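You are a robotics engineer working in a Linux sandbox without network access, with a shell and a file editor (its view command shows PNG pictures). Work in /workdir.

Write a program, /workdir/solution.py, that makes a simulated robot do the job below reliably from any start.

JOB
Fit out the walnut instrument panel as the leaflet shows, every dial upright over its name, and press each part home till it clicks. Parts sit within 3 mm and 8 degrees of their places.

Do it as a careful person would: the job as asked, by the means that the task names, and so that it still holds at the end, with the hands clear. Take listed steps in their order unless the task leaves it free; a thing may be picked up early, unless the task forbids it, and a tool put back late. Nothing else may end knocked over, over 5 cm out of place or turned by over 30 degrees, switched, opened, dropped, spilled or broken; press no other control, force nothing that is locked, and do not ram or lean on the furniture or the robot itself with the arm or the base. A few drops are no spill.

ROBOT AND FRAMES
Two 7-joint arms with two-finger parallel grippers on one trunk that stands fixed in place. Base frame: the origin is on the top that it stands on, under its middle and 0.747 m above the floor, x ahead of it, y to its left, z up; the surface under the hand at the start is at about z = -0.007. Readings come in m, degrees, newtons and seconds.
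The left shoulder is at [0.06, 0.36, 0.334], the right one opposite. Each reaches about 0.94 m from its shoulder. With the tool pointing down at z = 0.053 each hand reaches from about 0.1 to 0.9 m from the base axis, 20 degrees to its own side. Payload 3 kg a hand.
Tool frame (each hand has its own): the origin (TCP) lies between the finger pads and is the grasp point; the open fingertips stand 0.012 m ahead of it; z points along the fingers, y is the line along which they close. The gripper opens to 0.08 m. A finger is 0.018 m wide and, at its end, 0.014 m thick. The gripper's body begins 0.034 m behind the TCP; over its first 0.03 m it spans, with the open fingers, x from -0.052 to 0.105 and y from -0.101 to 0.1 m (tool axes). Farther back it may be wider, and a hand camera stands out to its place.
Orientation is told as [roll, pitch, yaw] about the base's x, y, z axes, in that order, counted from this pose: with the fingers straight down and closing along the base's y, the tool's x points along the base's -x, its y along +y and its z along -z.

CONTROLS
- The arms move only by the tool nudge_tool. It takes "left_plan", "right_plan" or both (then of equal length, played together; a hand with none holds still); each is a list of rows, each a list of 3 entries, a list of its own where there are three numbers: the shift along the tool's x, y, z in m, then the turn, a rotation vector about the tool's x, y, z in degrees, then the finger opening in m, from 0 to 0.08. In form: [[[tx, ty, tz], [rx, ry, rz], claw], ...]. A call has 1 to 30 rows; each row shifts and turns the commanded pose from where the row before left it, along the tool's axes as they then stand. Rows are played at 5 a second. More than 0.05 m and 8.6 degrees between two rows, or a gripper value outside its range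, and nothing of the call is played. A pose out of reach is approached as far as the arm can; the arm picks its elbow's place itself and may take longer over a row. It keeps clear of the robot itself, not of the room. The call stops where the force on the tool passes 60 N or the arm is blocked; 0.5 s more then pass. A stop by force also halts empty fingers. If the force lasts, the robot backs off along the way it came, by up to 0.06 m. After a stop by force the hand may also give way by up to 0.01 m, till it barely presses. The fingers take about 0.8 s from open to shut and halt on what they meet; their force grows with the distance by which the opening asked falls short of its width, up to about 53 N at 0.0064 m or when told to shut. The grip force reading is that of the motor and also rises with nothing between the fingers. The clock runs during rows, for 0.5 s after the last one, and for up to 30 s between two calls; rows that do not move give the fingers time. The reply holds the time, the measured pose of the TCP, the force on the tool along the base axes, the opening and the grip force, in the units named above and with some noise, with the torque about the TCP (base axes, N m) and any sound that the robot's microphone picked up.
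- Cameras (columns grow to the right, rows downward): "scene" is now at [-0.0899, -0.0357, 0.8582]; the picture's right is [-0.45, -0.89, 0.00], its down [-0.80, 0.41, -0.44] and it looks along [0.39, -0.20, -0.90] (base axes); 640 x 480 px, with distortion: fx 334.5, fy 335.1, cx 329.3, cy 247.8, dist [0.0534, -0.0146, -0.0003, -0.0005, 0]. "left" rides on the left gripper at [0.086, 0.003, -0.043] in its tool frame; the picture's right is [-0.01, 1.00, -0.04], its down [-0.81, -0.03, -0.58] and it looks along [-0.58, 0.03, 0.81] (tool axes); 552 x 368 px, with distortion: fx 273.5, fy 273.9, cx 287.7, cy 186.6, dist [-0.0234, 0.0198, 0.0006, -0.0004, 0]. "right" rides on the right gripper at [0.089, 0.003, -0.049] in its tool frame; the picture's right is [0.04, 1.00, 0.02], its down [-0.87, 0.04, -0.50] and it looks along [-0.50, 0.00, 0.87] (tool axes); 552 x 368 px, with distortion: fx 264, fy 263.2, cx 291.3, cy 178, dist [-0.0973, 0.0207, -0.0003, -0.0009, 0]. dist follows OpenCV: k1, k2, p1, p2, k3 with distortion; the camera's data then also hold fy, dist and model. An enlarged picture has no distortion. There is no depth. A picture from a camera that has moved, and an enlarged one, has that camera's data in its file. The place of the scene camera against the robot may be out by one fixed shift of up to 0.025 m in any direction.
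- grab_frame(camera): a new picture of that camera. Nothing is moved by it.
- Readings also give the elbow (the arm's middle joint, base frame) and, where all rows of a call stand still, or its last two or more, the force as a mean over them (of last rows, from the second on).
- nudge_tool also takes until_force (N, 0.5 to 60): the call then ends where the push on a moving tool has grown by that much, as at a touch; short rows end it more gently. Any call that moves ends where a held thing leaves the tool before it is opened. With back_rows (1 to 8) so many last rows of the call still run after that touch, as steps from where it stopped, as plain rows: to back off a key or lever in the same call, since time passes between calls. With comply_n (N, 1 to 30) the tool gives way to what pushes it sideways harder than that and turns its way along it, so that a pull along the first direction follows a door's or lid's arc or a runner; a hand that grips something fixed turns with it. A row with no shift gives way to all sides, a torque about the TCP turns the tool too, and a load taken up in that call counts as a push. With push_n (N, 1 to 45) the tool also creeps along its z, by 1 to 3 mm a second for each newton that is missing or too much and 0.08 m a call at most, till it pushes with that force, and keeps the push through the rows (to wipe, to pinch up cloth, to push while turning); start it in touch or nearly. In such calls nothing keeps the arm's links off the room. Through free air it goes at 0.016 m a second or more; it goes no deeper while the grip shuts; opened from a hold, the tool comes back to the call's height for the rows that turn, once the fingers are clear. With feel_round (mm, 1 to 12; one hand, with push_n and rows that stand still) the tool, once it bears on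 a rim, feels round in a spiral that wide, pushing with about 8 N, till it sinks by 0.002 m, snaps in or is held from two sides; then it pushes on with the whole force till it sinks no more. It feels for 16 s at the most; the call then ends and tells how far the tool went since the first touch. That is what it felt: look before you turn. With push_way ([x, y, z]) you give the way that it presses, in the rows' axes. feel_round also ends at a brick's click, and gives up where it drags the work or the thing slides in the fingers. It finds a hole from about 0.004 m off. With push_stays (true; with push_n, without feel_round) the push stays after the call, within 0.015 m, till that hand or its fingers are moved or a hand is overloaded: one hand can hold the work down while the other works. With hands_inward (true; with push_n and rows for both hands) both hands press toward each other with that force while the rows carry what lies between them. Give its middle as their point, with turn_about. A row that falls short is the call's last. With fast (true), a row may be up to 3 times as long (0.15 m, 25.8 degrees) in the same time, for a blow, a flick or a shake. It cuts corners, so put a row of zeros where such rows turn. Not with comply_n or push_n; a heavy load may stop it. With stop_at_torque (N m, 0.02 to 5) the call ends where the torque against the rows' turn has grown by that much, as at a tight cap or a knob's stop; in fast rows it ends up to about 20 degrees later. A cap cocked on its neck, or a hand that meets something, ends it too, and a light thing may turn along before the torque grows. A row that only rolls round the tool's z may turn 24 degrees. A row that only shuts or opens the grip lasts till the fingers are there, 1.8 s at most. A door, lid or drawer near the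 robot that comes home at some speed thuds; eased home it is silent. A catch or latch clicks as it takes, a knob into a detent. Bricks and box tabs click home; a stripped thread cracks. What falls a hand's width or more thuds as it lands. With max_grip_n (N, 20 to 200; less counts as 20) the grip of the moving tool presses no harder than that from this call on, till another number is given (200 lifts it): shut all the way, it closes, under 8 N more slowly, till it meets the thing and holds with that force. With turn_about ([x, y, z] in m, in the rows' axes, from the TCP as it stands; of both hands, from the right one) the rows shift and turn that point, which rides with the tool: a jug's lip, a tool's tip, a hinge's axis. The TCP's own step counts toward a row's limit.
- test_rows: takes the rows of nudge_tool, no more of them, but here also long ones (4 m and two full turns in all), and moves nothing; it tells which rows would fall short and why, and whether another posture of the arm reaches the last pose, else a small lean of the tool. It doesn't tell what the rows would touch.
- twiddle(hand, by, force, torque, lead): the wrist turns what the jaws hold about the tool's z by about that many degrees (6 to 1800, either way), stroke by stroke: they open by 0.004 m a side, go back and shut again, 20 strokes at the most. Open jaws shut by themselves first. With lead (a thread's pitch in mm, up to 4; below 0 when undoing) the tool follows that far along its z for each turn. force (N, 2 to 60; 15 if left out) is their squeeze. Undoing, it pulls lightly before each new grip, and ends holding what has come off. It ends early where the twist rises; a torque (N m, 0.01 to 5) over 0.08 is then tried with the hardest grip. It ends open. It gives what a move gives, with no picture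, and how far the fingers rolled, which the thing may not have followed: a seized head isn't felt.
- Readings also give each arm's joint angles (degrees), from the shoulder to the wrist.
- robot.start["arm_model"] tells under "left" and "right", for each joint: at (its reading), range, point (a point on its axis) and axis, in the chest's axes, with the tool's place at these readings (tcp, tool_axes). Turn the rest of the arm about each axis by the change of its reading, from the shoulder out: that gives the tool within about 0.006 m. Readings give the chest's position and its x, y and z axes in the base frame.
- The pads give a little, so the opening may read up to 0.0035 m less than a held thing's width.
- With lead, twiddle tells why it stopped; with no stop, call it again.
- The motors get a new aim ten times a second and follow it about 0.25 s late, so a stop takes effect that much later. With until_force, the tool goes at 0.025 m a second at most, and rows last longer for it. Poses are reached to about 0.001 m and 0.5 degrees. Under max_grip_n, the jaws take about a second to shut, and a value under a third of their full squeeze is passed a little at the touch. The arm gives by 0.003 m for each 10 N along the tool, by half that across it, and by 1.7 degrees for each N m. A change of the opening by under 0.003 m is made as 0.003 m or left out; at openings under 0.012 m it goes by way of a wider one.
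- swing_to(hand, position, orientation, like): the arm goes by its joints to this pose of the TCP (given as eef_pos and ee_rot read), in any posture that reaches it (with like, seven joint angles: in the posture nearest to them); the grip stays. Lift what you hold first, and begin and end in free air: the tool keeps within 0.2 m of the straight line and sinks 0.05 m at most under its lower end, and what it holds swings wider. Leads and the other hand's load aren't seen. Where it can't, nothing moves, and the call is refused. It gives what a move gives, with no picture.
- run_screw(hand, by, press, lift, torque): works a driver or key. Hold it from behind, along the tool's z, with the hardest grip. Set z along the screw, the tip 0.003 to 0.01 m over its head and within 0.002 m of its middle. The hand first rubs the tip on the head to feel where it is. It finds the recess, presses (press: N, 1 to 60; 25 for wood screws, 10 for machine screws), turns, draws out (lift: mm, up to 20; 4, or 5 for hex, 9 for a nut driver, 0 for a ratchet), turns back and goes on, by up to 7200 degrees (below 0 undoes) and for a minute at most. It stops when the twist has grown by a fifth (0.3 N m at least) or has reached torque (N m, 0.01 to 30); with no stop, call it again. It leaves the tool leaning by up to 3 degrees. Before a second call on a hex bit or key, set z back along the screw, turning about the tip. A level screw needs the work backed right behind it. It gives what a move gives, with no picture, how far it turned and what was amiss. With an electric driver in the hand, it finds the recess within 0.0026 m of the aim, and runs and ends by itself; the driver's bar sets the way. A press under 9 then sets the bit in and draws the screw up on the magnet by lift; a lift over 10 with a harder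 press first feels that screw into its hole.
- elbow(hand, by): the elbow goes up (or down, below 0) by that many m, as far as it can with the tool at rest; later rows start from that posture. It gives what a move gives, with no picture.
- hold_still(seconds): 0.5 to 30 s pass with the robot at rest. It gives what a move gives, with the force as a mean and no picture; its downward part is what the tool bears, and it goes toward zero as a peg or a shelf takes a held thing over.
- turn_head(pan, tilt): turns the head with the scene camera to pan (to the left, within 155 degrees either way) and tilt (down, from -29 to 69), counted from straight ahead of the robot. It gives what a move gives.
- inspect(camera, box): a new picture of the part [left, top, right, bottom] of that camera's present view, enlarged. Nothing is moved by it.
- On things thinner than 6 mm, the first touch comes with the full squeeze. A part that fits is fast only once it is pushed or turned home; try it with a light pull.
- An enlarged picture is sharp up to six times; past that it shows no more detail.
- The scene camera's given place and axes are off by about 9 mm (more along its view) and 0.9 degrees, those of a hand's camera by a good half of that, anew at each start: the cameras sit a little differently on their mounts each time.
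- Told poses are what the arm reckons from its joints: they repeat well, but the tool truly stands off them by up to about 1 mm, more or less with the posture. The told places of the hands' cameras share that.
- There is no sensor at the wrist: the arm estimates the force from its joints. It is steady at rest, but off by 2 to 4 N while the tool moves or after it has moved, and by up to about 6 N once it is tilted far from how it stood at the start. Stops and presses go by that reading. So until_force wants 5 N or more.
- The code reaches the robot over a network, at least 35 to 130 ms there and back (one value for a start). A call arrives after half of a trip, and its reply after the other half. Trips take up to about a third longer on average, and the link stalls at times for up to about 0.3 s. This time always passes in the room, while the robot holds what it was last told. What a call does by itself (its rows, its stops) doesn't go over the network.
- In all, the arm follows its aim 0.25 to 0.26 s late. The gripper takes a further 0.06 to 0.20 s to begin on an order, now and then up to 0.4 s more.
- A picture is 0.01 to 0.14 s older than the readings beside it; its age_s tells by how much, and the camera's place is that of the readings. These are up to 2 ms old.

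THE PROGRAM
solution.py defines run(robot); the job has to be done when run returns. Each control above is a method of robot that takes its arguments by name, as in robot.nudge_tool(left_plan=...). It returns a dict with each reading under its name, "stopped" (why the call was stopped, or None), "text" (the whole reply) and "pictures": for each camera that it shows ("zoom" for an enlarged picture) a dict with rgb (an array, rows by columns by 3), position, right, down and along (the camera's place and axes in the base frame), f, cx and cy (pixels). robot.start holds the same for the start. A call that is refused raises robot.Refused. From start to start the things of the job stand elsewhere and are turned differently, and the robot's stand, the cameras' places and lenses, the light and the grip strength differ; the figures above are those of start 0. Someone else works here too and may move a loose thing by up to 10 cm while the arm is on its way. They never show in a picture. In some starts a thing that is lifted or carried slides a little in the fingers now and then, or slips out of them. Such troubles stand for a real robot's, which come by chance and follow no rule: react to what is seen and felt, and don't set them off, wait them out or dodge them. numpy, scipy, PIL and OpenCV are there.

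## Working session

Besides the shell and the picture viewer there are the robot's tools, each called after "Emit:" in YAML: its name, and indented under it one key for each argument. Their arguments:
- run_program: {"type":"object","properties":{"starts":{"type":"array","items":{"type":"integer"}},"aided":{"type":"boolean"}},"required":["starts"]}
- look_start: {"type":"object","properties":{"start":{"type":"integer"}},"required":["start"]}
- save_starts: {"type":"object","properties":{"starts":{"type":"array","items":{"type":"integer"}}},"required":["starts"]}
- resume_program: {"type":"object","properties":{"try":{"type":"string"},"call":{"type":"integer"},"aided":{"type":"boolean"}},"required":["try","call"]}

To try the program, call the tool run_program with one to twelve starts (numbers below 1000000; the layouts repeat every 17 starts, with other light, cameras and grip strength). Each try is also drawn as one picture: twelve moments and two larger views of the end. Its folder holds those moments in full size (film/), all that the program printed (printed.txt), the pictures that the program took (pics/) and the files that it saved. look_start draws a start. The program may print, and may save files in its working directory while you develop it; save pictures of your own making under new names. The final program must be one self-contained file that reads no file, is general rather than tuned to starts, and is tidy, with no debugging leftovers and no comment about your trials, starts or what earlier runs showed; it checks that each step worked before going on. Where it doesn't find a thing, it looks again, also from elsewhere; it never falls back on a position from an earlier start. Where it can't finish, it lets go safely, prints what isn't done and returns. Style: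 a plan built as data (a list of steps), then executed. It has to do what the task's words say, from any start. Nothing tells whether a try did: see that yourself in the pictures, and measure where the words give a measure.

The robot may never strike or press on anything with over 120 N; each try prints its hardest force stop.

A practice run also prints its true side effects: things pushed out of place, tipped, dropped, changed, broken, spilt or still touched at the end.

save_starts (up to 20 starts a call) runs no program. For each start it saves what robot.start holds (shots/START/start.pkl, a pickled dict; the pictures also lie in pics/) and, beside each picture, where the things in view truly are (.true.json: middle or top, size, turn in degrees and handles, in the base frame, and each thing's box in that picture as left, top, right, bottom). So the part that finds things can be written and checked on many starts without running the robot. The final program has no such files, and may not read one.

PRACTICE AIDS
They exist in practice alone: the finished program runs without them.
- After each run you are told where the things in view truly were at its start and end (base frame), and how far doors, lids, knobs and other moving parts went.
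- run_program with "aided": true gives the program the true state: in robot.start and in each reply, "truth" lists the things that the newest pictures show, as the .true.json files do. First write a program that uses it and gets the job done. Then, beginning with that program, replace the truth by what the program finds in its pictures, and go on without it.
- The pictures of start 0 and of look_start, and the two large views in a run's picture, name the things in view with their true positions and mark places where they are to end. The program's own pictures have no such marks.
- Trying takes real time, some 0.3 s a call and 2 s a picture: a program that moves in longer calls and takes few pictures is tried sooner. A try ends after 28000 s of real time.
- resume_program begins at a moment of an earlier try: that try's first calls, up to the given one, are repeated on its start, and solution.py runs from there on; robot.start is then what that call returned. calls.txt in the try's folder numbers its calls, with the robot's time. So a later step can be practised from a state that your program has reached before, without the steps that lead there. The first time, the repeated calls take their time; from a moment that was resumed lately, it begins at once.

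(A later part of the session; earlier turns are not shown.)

View /workdir/v/a.png

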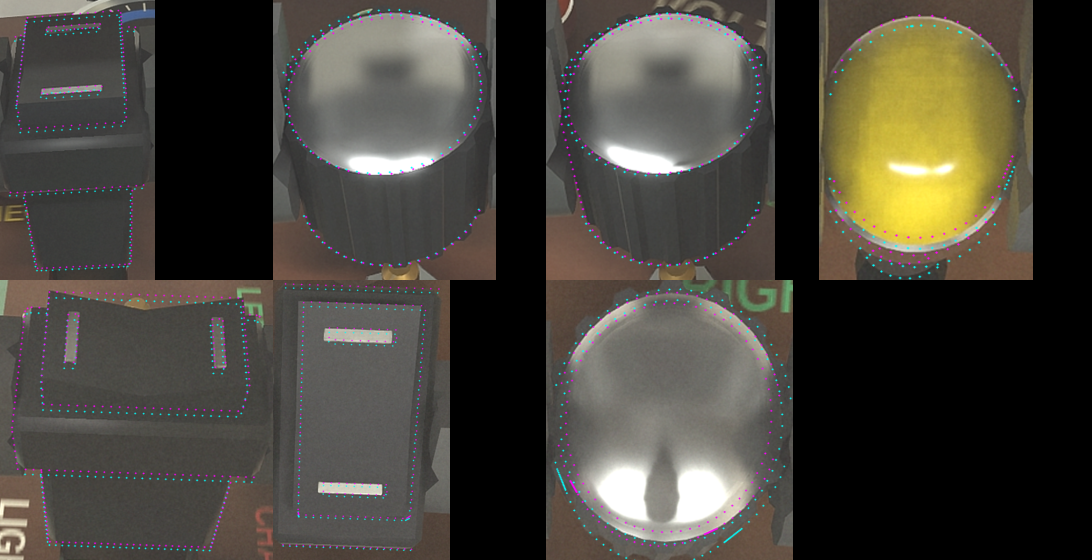

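```bash
cd /workdir && wc -l dev/src/*.py && cat dev/src/00_head.py dev/src/05_shapes.py dev/src/10_view.py
```

```text
   78 dev/src/00_head.py
  126 dev/src/05_shapes.py
  159 dev/src/10_view.py
   77 dev/src/15_limb.py
  124 dev/src/20_arms.py
  113 dev/src/30_panel.py
  103 dev/src/32_fit.py
  155 dev/src/33_search.py
   58 dev/src/35_stereo.py
  130 dev/src/40_room.py
  176 dev/src/50_plan.py
  148 dev/src/60_place.py
  208 dev/src/70_job.py
   19 dev/src/90_run.py
 1674 total
"""Fits out the walnut instrument panel in the order of the leaflet."""

import itertools
from dataclasses import dataclass

import cv2
import numpy as np
from scipy import ndimage
from scipy.optimize import least_squares, linear_sum_assignment
from scipy.spatial import cKDTree
from scipy.spatial.transform import Rotation, Slerp

MM = 0.001
UP = np.array([0.0, 0.0, 1.0])
HANDS = ("left", "right")
SIDE = {"left": 1, "right": -1}
FINGERS_DOWN = np.diag([-1.0, 1.0, -1.0])


class Trouble(Exception):
    """Something did not go as it should; the message says what."""


def turn_z(degrees):
    c, s = np.cos(np.radians(degrees)), np.sin(np.radians(degrees))
    return np.array([[c, -s, 0], [s, c, 0], [0, 0, 1]])


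def turn_about(vector):
    return Rotation.from_rotvec(vector).as_matrix()


def tool_axes(yaw=0.0, pitch=0.0, roll=0.0):
    return Rotation.from_euler("xyz", [roll, pitch, yaw], degrees=True).as_matrix() @ FINGERS_DOWN


def tool_angles(axes):
    """Yaw, pitch and roll."""
    return Rotation.from_matrix(axes @ FINGERS_DOWN).as_euler("xyz", degrees=True)[::-1]


def raised(pose, height):
    return pose[0] + height * UP, pose[1]


def moved(points, pose):
    return pose[0] + points @ pose[1].T


def composed(outer, inner):
    return moved(inner[0], outer), outer[1] @ inner[1]


def inverted(pose):
    return -pose[0] @ pose[1], pose[1].T


def spun(pose, degrees):
    return pose[0], pose[1] @ turn_z(degrees)


def apart(first, second):
    """The distance as seen from above."""
    return np.linalg.norm((first - second)[..., :2], axis=-1)


def bearing(vector):
    return np.degrees(np.arctan2(vector[..., 1], vector[..., 0]))


def wrap(degrees, period=360.0):
    return (degrees + period / 2) % period - period / 2


def unit(vectors):
    return vectors / np.maximum(np.linalg.norm(vectors, axis=-1, keepdims=True), 1e-12)


# ---------------------------------------------------------------- the kit
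# Measures of the kit are nominal millimetres; all of them share one scale, which is measured.
# A part's own origin is the middle of its top; z points up and y to the top of its dial.

CHROME, BLACK, WHITE, CREAM = (150, 150, 150), (50, 50, 52), (205, 205, 195), (215, 212, 180)
RED, ORANGE, YELLOW, GREEN, BLUE = (195, 52, 55), (215, 110, 45), (200, 170, 45), (55, 145, 65), (55, 105, 200)
MAT, WOOD = (80, 100, 82), (165, 135, 88)
DIAL_FACE = -1.2


@dataclass(eq=False)
class Piece:
    """A convex solid given by points on it, or a flat patch given by its corners in order."""
    points: np.ndarray
    colour: tuple
    flat: bool = False


def arc(radius, height, first=0.0, last=350.0, count=36):
    angles = np.radians(np.linspace(first, last, count))
    return np.column_stack([radius * np.cos(angles), radius * np.sin(angles), np.full(count, height)])


def corners(width, length, height, middle=0.0):
    return np.array([[x * width / 2, middle + y * length / 2, height] for x, y in ((1, 1), (-1, 1), (-1, -1), (1, -1))])


def lathed(colour, *rings):
    return Piece(np.vstack([arc(*ring) for ring in rings]), colour)


def boxed(colour, *levels):
    return Piece(np.vstack([corners(*level) for level in levels]), colour)


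def stroke(colour, angle, inner, outer, width):
    """A radial line on a dial."""
    return Piece(corners(width, outer - inner, DIAL_FACE, (inner + outer) / 2) @ turn_z(angle - 90).T, colour)


@dataclass(eq=False)
class Kind:
    """How a part looks and how it is handled. The pieces go from the bottom up."""
    name: str
    pieces: list
    radius: float               # half its width between the fingers
    length: float               # from its top to its foot
    stands: float               # its top over the table, as it is laid out
    seated: float               # its top over the panel, once it is home
    holds: tuple                # how far below its top the fingertips may reach, the surest hold first
    symmetry: float = 0.0       # the turn after which it looks the same; 0 for a round part
    mouth: float = 0.0          # how far over the panel its seat begins
    clicks: bool = True         # whether its seat has a catch; the choke pull slides freely in its ferrule
    tint: tuple = None          # the colour that tells it from its like, and how far up its face that shows
    ground: tuple = MAT
    cues: tuple = ("shade",)    # what it is known by, beside its edges

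    @property
    def points(self):
        return np.vstack([piece.points for piece in self.pieces])

    @property
    def stem(self):
        """How far it goes into its seat."""
        return self.length + self.mouth - self.seated

    @property
    def head(self):
        """The pieces that show when its stem is in a hole."""
        return [piece for piece in self.pieces if piece.points[:, 2].min() > self.mouth - self.seated - 12]


def dial(name, length, marks, **looks):
    case = [lathed((85, 80, 40), (26, -10), (26, 3 - length), (24, -length)),
            lathed((70, 80, 70), (29, -10), (29, -2), (27.8, 0)), lathed(CHROME, (27.8, 0)), lathed(BLACK, (25, 0))]
    return Kind(name, [*case, *marks, lathed(CHROME, (3, DIAL_FACE))], 29, length, length, 10, (21, 12), 360, **looks)


def gauge(name, length, colour):
    band = Piece(np.vstack([arc(18, DIAL_FACE, 15, 165, 21), arc(12.2, DIAL_FACE, 165, 15, 21)]), colour, flat=True)
    ticks = [stroke(WHITE, angle, 18.8, 22.5, 0.8) for angle in range(15, 166, 15)]
    word = stroke((130, 130, 125), 270, 7.3, 12.7, min(23, 5.5 * len(name)))
    return dial(f"{name} gauge", length, [band, *ticks, word], tint=(colour, 15), cues=("shade", "cast"))


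def clock(length):
    ticks = [stroke(BLACK, angle, 18.8 if angle % 90 else 16.8, 22.5, 0.8) for angle in range(0, 360, 30)]
    hands = [stroke(BLACK, 30, 0, 18.3, 1.2), stroke(BLACK, 145, 0, 12, 1.2)]
    word = stroke((160, 158, 138), 270, 7.6, 12.4, 23)
    return dial("clock", length, [lathed(CREAM, (24.2, DIAL_FACE)), *ticks, *hands, word])


def jewel(name, colour):
    pieces = [lathed(BLACK, (5.5, -14), (5.5, -32.6), (4.3, -34)), lathed(CHROME, (9, -14), (9, -10.3)),
              lathed(colour, (8.4, -10), (8.4, -4.2), (7.4, -2), (5.5, -0.6), (3, 0))]
    return Kind(f"{name} jewel", pieces, 9, 34, 42, 14, (12.5,), tint=(colour, 0), ground=WOOD, cues=("cast",))


def rocker(name, colour, **looks):
    pieces = [boxed(BLACK, (18, 28, -13), (18, 28, -31.5), (15, 25, -33)),
              boxed(BLACK, (21, 32, -13), (23, 34, -12), (23, 34, -5), (21, 32, -4)),
              boxed(colour, (16, 26, -4), (16, 26, 0)),
              *(boxed(WHITE, (9, 1.4, -0.5, middle)) for middle in (-9.6, 9.6))]
    return Kind(f"{name} rocker", pieces, 11.5, 33, 33, 13, (20, 13), 180, **looks)


def block(name, width, length, height):
    return Kind(f"{name} block", [boxed(WOOD, (width, length, 0))], length / 2, height, height, 0, 0, 180)


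FERRULE = Kind("choke ferrule", [lathed(CHROME, (7, -8.8), (7, -25.6), (6, -26.8)), lathed(CHROME, (11, -8.8), (11, -0.4)),
                                 lathed(CHROME, (10.5, 0)), lathed(BLACK, (3.25, 0))], 11, 26.8, 49, 9, (7.5,), ground=WOOD)
PULL = Kind("choke pull", [lathed(CHROME, (3, -16), (3, -47), (2, -48)), lathed(CREAM, (7, -16), (11, -11), (11, -2.5), (9, -0.3)),
                           lathed(CREAM, (9, -0.3))], 11, 48, 56, 25, (14.3,), mouth=9, clicks=False, ground=WOOD)
KNOB = Kind("knob", [lathed(BLACK, (12.8, -17.8), (12.8, -2)), lathed(CHROME, (11.7, -1.7), (6, -0.3))],
            13, 17.8, 17.8, 21, (15.5,), mouth=14)
FUEL, OIL, CLOCK, WATER, VOLTS = (gauge("fuel", 40, YELLOW), gauge("oil", 48, GREEN), clock(56),
                                  gauge("water", 44, BLUE), gauge("volts", 52, RED))
GREEN_JEWEL, BLACK_ROCKER = jewel("green", GREEN), rocker("black", (75, 75, 78))
JEWELS = [GREEN_JEWEL, jewel("red", RED), jewel("blue", BLUE), jewel("yellow", YELLOW), jewel("orange", ORANGE), GREEN_JEWEL]
JEWEL_BLOCK, CHOKE_BLOCK = block("jewel", 130, 80, 28), block("choke", 80, 40, 40)
BLOCK_HOLES = {JEWEL_BLOCK: [(-45, 20, 0), (0, 20, 0), (45, 20, 0)], CHOKE_BLOCK: [(20, 0, 0)]}
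BLOCK_HOLDS = {JEWEL_BLOCK: JEWELS, CHOKE_BLOCK: [FERRULE, PULL]}
ROCKERS = [BLACK_ROCKER, rocker("red", (150, 55, 62), tint=(RED, 0), cues=("shade", "cast")), BLACK_ROCKER, BLACK_ROCKER]


# ---------------------------------------------------------------- pictures

def look_up(image, pixels):
    """Bilinear samples of an image at an array of (column, row) places."""
    flat = np.clip(pixels.reshape(-1, 2), -1e4, 1e4).astype(np.float32)
    padded = np.vstack([flat, np.zeros((512 - len(flat) % 512, 2), np.float32)]).reshape(-1, 512, 2)
    values = cv2.remap(image, padded, None, cv2.INTER_LINEAR, borderMode=cv2.BORDER_REPLICATE)
    return values.reshape(-1, *image.shape[2:])[:len(flat)].reshape(pixels.shape[:-1] + image.shape[2:])


class Lens:
    """A hand camera at one pose. `mount` is the measured error of its told place (shift, turn)."""

    def __init__(self, picture, mount):
        self.told_position = np.array(picture["position"], float)
        told = np.column_stack([picture["right"], picture["down"], picture["along"]])
        self.told_axes = Rotation.from_matrix(told).as_matrix()
        self.focal = np.array([picture["f"], picture.get("fy", picture["f"])])
        self.middle = np.array([picture["cx"], picture["cy"]])
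        self.distortion = np.array(picture.get("dist", np.zeros(5)), float)
        self.size = np.array(picture["rgb"].shape[1::-1])
        self.correct(mount)

    def correct(self, mount):
        self.position = self.told_position + self.told_axes @ mount[:3]
        self.axes = self.told_axes @ turn_about(mount[3:])

    def distort(self, plain):
        k1, k2, p1, p2, k3 = self.distortion
        x, y = plain[..., 0], plain[..., 1]
        r2 = np.minimum(x * x + y * y, 2.5)
        gain = 1 + r2 * (k1 + r2 * (k2 + r2 * k3))
        return np.stack([x * gain + 2 * p1 * x * y + p2 * (r2 + 2 * x * x),
                         y * gain + 2 * p2 * x * y + p1 * (r2 + 2 * y * y)], -1)

    def project(self, points):
        local = (points - self.position) @ self.axes
        plain = local[..., :2] / np.maximum(local[..., 2:], 1e-4)
        return (self.distort(plain) if self.distortion.any() else plain) * self.focal + self.middle

    def rays(self, pixels):
        """Directions through pixels, scaled to one metre along the camera's axis."""
        seen = (pixels - self.middle) / self.focal
        plain = seen
        for _ in range(12 if self.distortion.any() else 0):
            plain = plain + seen - self.distort(plain)
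        return np.concatenate([plain, np.ones_like(plain[..., :1])], -1) @ self.axes.T

    def on_level(self, pixels, height):
        rays = self.rays(pixels)
        return self.position + rays * (height - self.position[2]) / rays[..., 2:]

    def pixel_size(self, point):
        return float((point - self.position) @ self.axes[:, 2] / self.focal[0])


class View(Lens):
    """A picture together with its camera and the state of the hand that took it."""

    def __init__(self, picture, mount, hand, tool, opening):
        super().__init__(picture, mount)
        self.rgb, self.hand, self.tool, self.opening = picture["rgb"], hand, tool, opening

    def past_fingers(self, directions):
        position, axes = self.tool
        eye, rays = (self.position - position) @ axes, directions @ axes
        crossing = eye + rays * (eye[0] - 0.01) / np.maximum(-rays[..., :1], 1e-6)
        return (crossing[..., 2] > 0.017) | (np.abs(crossing[..., 1]) < 0.38 * self.opening - 0.003)

    def frames(self, points, margin=3):
        pixels = self.project(points)
        return ((pixels > margin) & (pixels < self.size - 1 - margin)).all(-1)

    def shows(self, points, margin=3):
        between = np.abs((points - self.tool[0]) @ self.tool[1][:, 1]) < self.opening / 2
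        return self.frames(points, margin) & (between | self.past_fingers(points - self.position))

    def smooth(self, blur):
        return cv2.GaussianBlur(self.rgb.astype(np.float32), (0, 0), blur)

    def colours(self, points, blur=0.5):
        return look_up(self.smooth(blur), self.project(points))


def circle(radius, height=0.0, count=48):
    """An outline: rows of a point and the direction of the line there."""
    angle = np.linspace(0, 2 * np.pi, count, endpoint=False)
    c, s, zero = np.cos(angle), np.sin(angle), np.zeros(count)
    return np.column_stack([radius * c, radius * s, zero + height, -s, c, zero])


def rectangle(width, length, height=0.0, count=12):
    along = np.linspace(-0.38, 0.38, count)
    rows = [[t * width, side * length, height, 1, 0, 0] for side in (-0.5, 0.5) for t in along]
    rows += [[side * width, t * length, height, 0, 1, 0] for side in (-0.5, 0.5) for t in along]
    return np.array(rows)


def placed(outline, origin, axes, scale):
    """An outline given in nominal millimetres, set into the room."""
    return np.hstack([origin + outline[:, :3] @ axes.T * scale * MM, outline[:, 3:] @ axes.T])


class Edges:
    """Finds outlines in a view by the steps of colour along them."""

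    def __init__(self, view, blur=1.0):
        self.view = view
        self.image = view.smooth(blur)

    def drawn(self, outline):
        """The pixels of an outline and their normals."""
        pixels = self.view.project(outline[..., :3])
        along = unit(self.view.project(outline[..., :3] + 1e-4 * outline[..., 3:]) - pixels)
        return pixels, along[..., ::-1] * [1, -1]

    def strength(self, pixels, normals):
        step = look_up(self.image, pixels + normals) - look_up(self.image, pixels - normals)
        return np.linalg.norm(step, axis=-1)

    def support(self, pixels, normals):
        """How well a line lies on edges, from 0 to 1."""
        power = self.strength(pixels, normals) ** 2
        return (power / (power + 12.0 ** 2)).mean(-1)

    def slide(self, outline, reach):
        """The shift in pixels that lays the outline best on edges, and how well it lies (0 to 1)."""
        pixels, normals = self.drawn(outline)
        steps = np.arange(-np.ceil(reach), np.ceil(reach) + 1)
        shifts = np.stack(np.meshgrid(steps, steps), -1).reshape(-1, 1, 2)
        scores = self.support(pixels + shifts, normals)
        return shifts[scores.argmax(), 0], float(scores.max())

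    def nearest(self, pixels, normals, reach):
        """Per point: how far along its normal the nearest clear edge lies, and a weight for it."""
        steps = np.arange(-reach, reach + 0.01, 0.5)
        profile = self.strength(pixels[:, None] + steps[:, None] * normals[:, None], normals[:, None])
        left, mid, right = profile[:, :-4], profile[:, 2:-2], profile[:, 4:]
        peaks = (mid >= profile[:, 1:-3]) & (mid > profile[:, 3:-1]) & (2 * mid > left + right)
        merit = peaks * mid ** 2 / (mid ** 2 + 12.0 ** 2) * np.exp(-(steps[2:-2] / reach) ** 2)
        at = np.arange(len(pixels)), merit.argmax(1)
        bend = np.maximum(2 * mid[at] - left[at] - right[at], 1e-6)
        return steps[2:-2][at[1]] + np.clip((right[at] - left[at]) / (2 * bend), -0.5, 0.5), merit[at]

    def centre(self, outline, middle, reach):
        """The pixel at which the middle of a closed outline is seen, and the share of it found."""
        shift, _ = self.slide(outline, reach)
        pixels, normals = self.drawn(outline)
        normals = normals * np.sign(((pixels - pixels.mean(0)) * normals).sum(1))[:, None]
        offsets, weights = self.nearest(pixels + shift, normals, 3.5)
        design = np.column_stack([normals, np.ones(len(normals))])
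        fit = np.zeros(3)
        for spread in (1.5, 0.8, 0.5, 0.5):
            trust = np.sqrt(weights) / (1 + ((offsets - design @ fit) / spread) ** 2)
            fit = np.linalg.lstsq(design * trust[:, None], offsets * trust, rcond=1e-2)[0]
        share = np.mean((weights > 0.2) & (np.abs(offsets - design @ fit) < 0.8))
        return self.view.project(middle) + shift + fit[:2], float(share)
```

```bash
cd /workdir && cat dev/src/15_limb.py dev/src/20_arms.py dev/src/30_panel.py
```

```text
# ---------------------------------------------------------------- kinematics

class Limb:
    """One arm's geometry: the posture with the elbow up in which it reaches a pose of the tool."""

    def __init__(self, model, chest):
        points = np.array(model["point"]) + chest
        self.joint_axes = unit(np.array(model["axis"]))
        self.at, self.limits = np.array(model["at"]), np.array(model["range"])
        self.shoulder = points[0]
        self.upper, self.fore = np.linalg.norm(points[3] - points[0]), np.linalg.norm(points[4] - points[3])
        self.upper_skew = np.arccos(abs(self.joint_axes[2] @ unit(points[3] - points[0])))
        self.fore_skew = np.arccos(abs(self.joint_axes[4] @ unit(points[4] - points[3])))
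        tool = np.array(model["tool_axes"])
        wrist = (points[4] - chest - model["tcp"]) @ tool
        self.length, self.offset = -wrist[2], np.hypot(*wrist[:2])
        self.tool_x = tool[:, 0]
        lines = self.lines(points[3], points[4], unit(tool[:, :2] @ wrist[:2]), tool[:, 2])
        self.signs = np.sign(np.sum(lines * self.joint_axes[1:], -1))[:, None]

    def lines(self, elbow, wrist, outward, along):
        """The directions of joints two to seven in a posture."""
        upper, fore = unit(elbow - self.shoulder), unit(elbow - wrist)
        hinge = unit(np.cross(upper, wrist - elbow))
        upper = upper * np.cos(self.upper_skew) - np.cross(hinge, upper) * np.sin(self.upper_skew)
        fore = fore * np.cos(self.fore_skew) + np.cross(hinge, fore) * np.sin(self.fore_skew)
        second = unit(np.cross(UP, upper) + 1e-3 * hinge)
        return np.array([second * np.sign(second @ hinge), upper, hinge, fore, np.cross(along, outward), along])

    def joints_for(self, lines, tool_x):
        wanted = np.vstack([lines * self.signs, tool_x])
        known = np.vstack([self.joint_axes, self.tool_x])
        turns = []
        for index in range(7):
            axis, now, then = known[index], known[index + 1], wanted[index]
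            turns.append(np.arctan2(np.cross(now, then) @ axis, now @ then))
            known = known @ turn_about(axis * turns[-1]).T
        middle = self.limits.mean(1)
        return middle + wrap(self.at + np.degrees(turns) - middle)

    def flange(self, pose):
        return pose[0] - self.length * pose[1][:, 2]

    def drawn_in(self, pose, radius):
        """The pose shifted till the flange is no farther than this from the shoulder."""
        out = (self.flange(pose) - self.shoulder) * [1, 1, 0]
        return pose[0] + unit(out) * min(np.linalg.norm(out), radius) - out, pose[1]

    def posture(self, pose):
        """The elbow, the wrist and the joint angles, or None where the pose is out of easy reach."""
        axes = pose[1]
        swivel = np.radians(np.arange(0, 360, 2.0))[:, None]
        outward = np.cos(swivel) * axes[:, 0] + np.sin(swivel) * axes[:, 1]
        wrist = self.flange(pose) + self.offset * outward
        span = np.linalg.norm(self.shoulder - wrist, axis=1, keepdims=True)
        back = (self.shoulder - wrist) / span
        corner = np.arccos(np.clip((span ** 2 + self.fore ** 2 - self.upper ** 2) / (2 * span * self.fore), -1, 1))
        flat, steep = np.sum(back * outward, 1, keepdims=True), -back @ axes[:, 2:]
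        cosine = np.cos(corner + self.fore_skew) / np.hypot(flat, steep)
        rise = np.arctan2(steep, flat) + np.arccos(np.clip(cosine, -1, 1))
        fore = np.cos(rise) * outward - np.sin(rise) * axes[:, 2]
        aside = unit(fore - back * np.sum(fore * back, 1, keepdims=True))
        elbow = wrist + self.fore * (np.cos(corner) * back + np.sin(corner) * aside)
        upright = np.sum(aside * unit(UP - back * back[:, 2:]), 1)
        usable = (np.abs(cosine) < 1) & (span > 0.226) & (span < self.upper + self.fore - 0.012) & (flat > 0)
        merit = np.where(usable[:, 0], upright, -1)
        best = merit.argmax()
        if merit[best] < 0.85:
            return None
        lines = self.lines(elbow[best], wrist[best], outward[best], axes[:, 2])
        return elbow[best], wrist[best], self.joints_for(lines, axes[:, 0])

    def slack(self, joints):
        """How far each joint is from its nearer stop, in degrees."""
        return np.minimum(joints - self.limits[:, 0], self.limits[:, 1] - joints)


# ---------------------------------------------------------------- arms

OPEN = 0.08
TOUCH = 8.0
SIGHT = np.array([-0.375, 0.0, 0.927])      # tool axes: the middle of what a hand camera sees past the fingers


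class Arms:
    """Moves the hands along straight lines and takes their pictures."""

    def __init__(self, robot):
        self.robot = robot
        self.reading = robot.start
        self.aim = {hand: self.pose(hand) for hand in HANDS}
        self.opening = dict.fromkeys(HANDS, OPEN)
        self.mount = {hand: np.zeros(6) for hand in HANDS}
        chest = np.array(robot.start["chest position"])
        self.limb = {hand: Limb(robot.start["arm_model"][hand], chest) for hand in HANDS}
        self.eye = {}
        for hand in HANDS:
            position, axes = self.pose(hand)
            self.eye[hand] = (robot.start["pictures"][hand]["position"] - position) @ axes

    def pose(self, hand):
        roll, pitch, yaw = self.reading[f"{hand}_ee_rot"]
        return np.array(self.reading[f"{hand}_eef_pos"]), tool_axes(yaw, pitch, roll)

    def joints(self, hand):
        return np.array(self.reading[f"{hand}_joint angles"])

    def width(self, hand):
        return self.reading[f"{hand}_grip_width"]

    def force(self, hand):
        return np.array(self.reading[f"{hand}_contact_force"])

    def heard(self, word):
        return word in self.reading["text"]

    def row(self, hand, start, end):
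        shift, turn = composed(inverted(start), end)
        return [shift.tolist(), Rotation.from_matrix(turn).as_rotvec(degrees=True).tolist(), self.opening[hand]]

    def rows(self, hand, legs, step):
        """Rows that lead along the legs (a pose or a list of poses each), easing in and out of each."""
        rows = []
        now = self.aim[hand]
        for leg in legs:
            points, frames = map(np.array, zip(now, *(leg if isinstance(leg, list) else [leg])))
            turns = Rotation.from_matrix(frames)
            lengths = np.maximum(np.linalg.norm(np.diff(points, axis=0), axis=1) / step,
                                 np.degrees((turns[:-1].inv() * turns[1:]).magnitude()) / 8.0)
            marks = np.r_[0, np.cumsum(lengths + 1e-6)]
            shares = np.ones(1) if marks[-1] < 0.6 else np.r_[0.5, np.ones(int(marks[-1])), 0.5]
            for mark in np.minimum(np.cumsum(shares) / shares.sum(), 1) * marks[-1]:
                pose = np.array([np.interp(mark, marks, column) for column in points.T]), Slerp(marks, turns)(mark).as_matrix()
                rows.append(self.row(hand, now, pose))
                now = pose
        return rows

    def rest(self, hand, count):
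        return [[[0.0] * 3, [0.0] * 3, self.opening[hand]]] * count

    def play(self, hand, rows, goal=None, **options):
        """Plays rows and keeps track of the commanded pose; tells whether they ran through."""
        for first in range(0, len(rows), 30):
            self.reading = self.robot.nudge_tool(**{f"{hand}_plan": rows[first:first + 30]}, **options)
            if self.reading["stopped"] or self.heard("out of reach"):
                self.aim[hand] = self.pose(hand)
                return False
        position, axes = self.aim[hand] = self.pose(hand)
        if goal is not None and np.linalg.norm(position - goal[0]) < 3 * MM:
            turn = Rotation.from_matrix(axes.T @ goal[1]).as_rotvec()
            self.aim[hand] = (position + goal[0]) / 2, axes @ turn_about(turn / 2)
        return True

    def move(self, hand, *legs, step=0.045, settle=0, **options):
        goal = legs[-1][-1] if isinstance(legs[-1], list) else legs[-1]
        return self.play(hand, self.rows(hand, legs, step) + self.rest(hand, settle), goal, **options)

    def feel(self, hand, *legs, force=TOUCH):
        """Moves slowly and stops at a touch; tells how far above its goal the tool stayed."""
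        self.move(hand, *legs, step=0.005, until_force=force)
        return self.pose(hand)[0][2] - legs[-1][0][2]

    def grip(self, hand, opening):
        self.opening[hand] = opening
        self.play(hand, self.rest(hand, 1), self.aim[hand])

    def reaches(self, hand, poses):
        rows = [self.row(hand, *pair) for pair in zip([self.aim[hand], *poses], poses)]
        return "every row is in reach" in self.robot.test_rows(**{f"{hand}_plan": rows})["text"]

    def raise_elbow(self, hand):
        """Brings the elbow back up where it has sagged to one side."""
        posture = self.limb[hand].posture(self.aim[hand])
        if posture is not None and np.linalg.norm(posture[0] - self.reading[f"{hand}_elbow"]) > 0.12:
            self.reading = self.robot.elbow(hand=hand, by=0.3)
            self.aim[hand] = self.pose(hand)

    def sighting(self, hand, target, distance, axes):
        """The pose from which the hand's camera sees the target at this distance."""
        return target - axes @ (self.eye[hand] + distance * SIGHT), axes

    def picture(self, hand):
        return self.noted(hand, self.robot.grab_frame(camera=hand)["pictures"][hand])

    def enlarged(self, hand, points):
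        """An enlarged picture that holds these points."""
        start = self.robot.start
        lens = Lens(start["pictures"][hand], self.mount[hand])
        roll, pitch, yaw = start[f"{hand}_ee_rot"]
        position, axes = self.pose(hand)
        pixels = lens.project((points - position) @ axes @ tool_axes(yaw, pitch, roll).T + start[f"{hand}_eef_pos"])
        pixels = np.clip(pixels, 0, lens.size)
        half = np.maximum(np.ptp(pixels, axis=0), lens.size / 6) / 2
        middle = np.clip((pixels.min(0) + pixels.max(0)) / 2, half, lens.size - half)
        box = [int(round(edge)) for edge in (*(middle - half), *(middle + half))]
        return self.noted(hand, self.robot.inspect(camera=hand, box=box)["pictures"]["zoom"])

    def noted(self, hand, picture):
        return View(picture, self.mount[hand], hand, self.pose(hand), self.width(hand))


# ---------------------------------------------------------------- the panel
# On the panel, u runs to the right, v towards the dials' tops and w up from its face.

PANEL_SIZE = (440, 170)
PANEL_HEIGHT = 70.6
DIAL_SEATS = [(u, 46) for u in (-152, -76, 0, 76, 152)]
JEWEL_SEATS = [(u, -8) for u in (-190, -114, -38, 38, 114, 190)]
ROCKER_SEATS = [(u, -53) for u in (-114, -57, 57, 114)]
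CHOKE_SEAT = (0, -53)
KNOB_SEATS = [(-174, -53), (174, -53)]
HOLES = {**dict.fromkeys(DIAL_SEATS, circle(26.25)), **dict.fromkeys(JEWEL_SEATS, circle(5.75, count=32)),
         **dict.fromkeys(ROCKER_SEATS, rectangle(18.9, 28.5, count=10)), CHOKE_SEAT: circle(7.25, count=32)}


@dataclass
class Panel:
    origin: np.ndarray
    yaw: float
    scale: float

    @property
    def table(self):
        return self.origin[2] - PANEL_HEIGHT * self.scale * MM

    def at(self, u, v, w=0.0):
        local = np.stack(np.broadcast_arrays(u, v, w), -1)
        return self.origin + local @ turn_z(self.yaw).T * self.scale * MM

    def local(self, points):
        return (points - self.origin) @ turn_z(self.yaw) / (self.scale * MM)

    def covers(self, points, margin=0.0):
        return (np.abs(self.local(points)[..., :2]) < np.array(PANEL_SIZE) / 2 + margin).all(-1)

    def rim(self, seat):
        return placed(HOLES[seat], self.at(*seat), turn_z(self.yaw), self.scale)


def level_grid(x_range, y_range, height, cell):
    x, y = np.meshgrid(np.arange(*x_range, cell), np.arange(*y_range, cell), indexing="ij")
    return np.stack([x, y, np.full_like(x, height)], -1)


def spot_panel(view):
    """The panel's rough place in one view, by the red of its wood round the dials' holes, and a score."""
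    cell, height = 0.003, 0.065
    grid = level_grid((0.0, 0.75), (-0.85, 0.85), height, cell)
    colours = view.colours(grid, 0.8)
    red = (colours[..., 0] - colours[..., 1]) / (colours[..., 0] + colours[..., 1] + 10)
    red = np.clip(red - cv2.GaussianBlur(red, (0, 0), 12), -0.05, 0.05) * view.shows(grid)
    red = (red + np.random.default_rng(0).normal(0, 0.003, red.shape)).astype(np.float32)
    window = level_grid((-0.15, 0.15), (-0.27, 0.27), 0.0, cell)
    best = (-1.0, None)
    for yaw, scale in itertools.product(np.arange(-114, -65, 2.0), np.arange(0.86, 1.17, 0.025)):
        u, v, _ = np.moveaxis(Panel(np.zeros(3), yaw, scale).local(window), -1, 0)
        wood = (np.abs(u) < PANEL_SIZE[0] / 2) & (np.abs(v) < PANEL_SIZE[1] / 2)
        for seat in DIAL_SEATS:
            wood &= np.hypot(u - seat[0], v - seat[1]) > 25
        wood = wood.astype(np.float32)
        scores = cv2.matchTemplate(red, wood - cv2.GaussianBlur(wood, (0, 0), 12), cv2.TM_CCOEFF_NORMED)
        at = np.unravel_index(scores.argmax(), scores.shape)
        if scores[at] > best[0]:
            best = float(scores[at]), Panel(grid[at] - window[0, 0], yaw, scale)
    return best


def sight_holes(view, panel, doubt):
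    """Where the view shows each hole, given a panel whose place may be out by `doubt` metres."""
    seats = [seat for seat in HOLES if view.shows(panel.rim(seat)[:, :3], 6).all()]
    if len(seats) < 3:
        return []
    edges = Edges(view)
    middle = np.mean([panel.at(*seat) for seat in seats], 0)
    size = view.pixel_size(middle)
    shift, _ = Edges(view, 1.5).slide(np.vstack([panel.rim(seat)[::2] for seat in seats]), min(doubt / size, 36))
    offset = view.on_level(view.project(middle) + shift, middle[2]) - middle
    near = Panel(panel.origin + offset, panel.yaw, panel.scale)
    found = [(seat, *edges.centre(near.rim(seat), near.at(*seat), 1 + doubt / size / 5)) for seat in seats]
    return [(seat, pixel) for seat, pixel, share in found if share > 0.5]


def adjust(panel, mounts, views, doubt):
    """Fits the panel's place and scale and the cameras' mounts to the holes that the views show."""
    sightings = [(view, sight_holes(view, panel, doubt)) for view in views]
    sightings = [(view, *map(np.array, zip(*found))) for view, found in sightings if found]
    if not sightings:
        raise Trouble("the panel's holes cannot be made out")

    def unpack(values):
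        return Panel(values[:3], values[3], values[4]), dict(zip(HANDS, values[5:].reshape(2, 6)))

    def misses(values):
        trial, mount = unpack(values)
        result = [values[5:] / np.tile([0.02] * 3 + [0.04] * 3, 2), [(values[2] - 0.065) / 0.1]]
        for view, seats, pixels in sightings:
            view.correct(mount[view.hand])
            points = trial.at(*seats.T)
            size = view.pixel_size(points.mean(0)) / MM
            result.append(((view.project(points) - pixels) * size / np.hypot(1, size)).ravel())
        return np.concatenate(result)

    start = np.r_[panel.origin, panel.yaw, panel.scale, mounts["left"], mounts["right"]]
    fit = least_squares(misses, start, loss="soft_l1", f_scale=0.2, x_scale="jac")
    fit = least_squares(misses, fit.x, loss="cauchy", f_scale=0.3, x_scale="jac")
    panel, found = unpack(fit.x)
    mounts.update(found)
    for view in views:
        view.correct(mounts[view.hand])
    hands = np.concatenate([[view.hand] * 2 * len(seats) for view, seats, _ in sightings])
    good = np.abs(fit.fun[13:]) < 0.5
    return panel, {hand: int(good[hands == hand].sum() // 2) for hand in HANDS}
```

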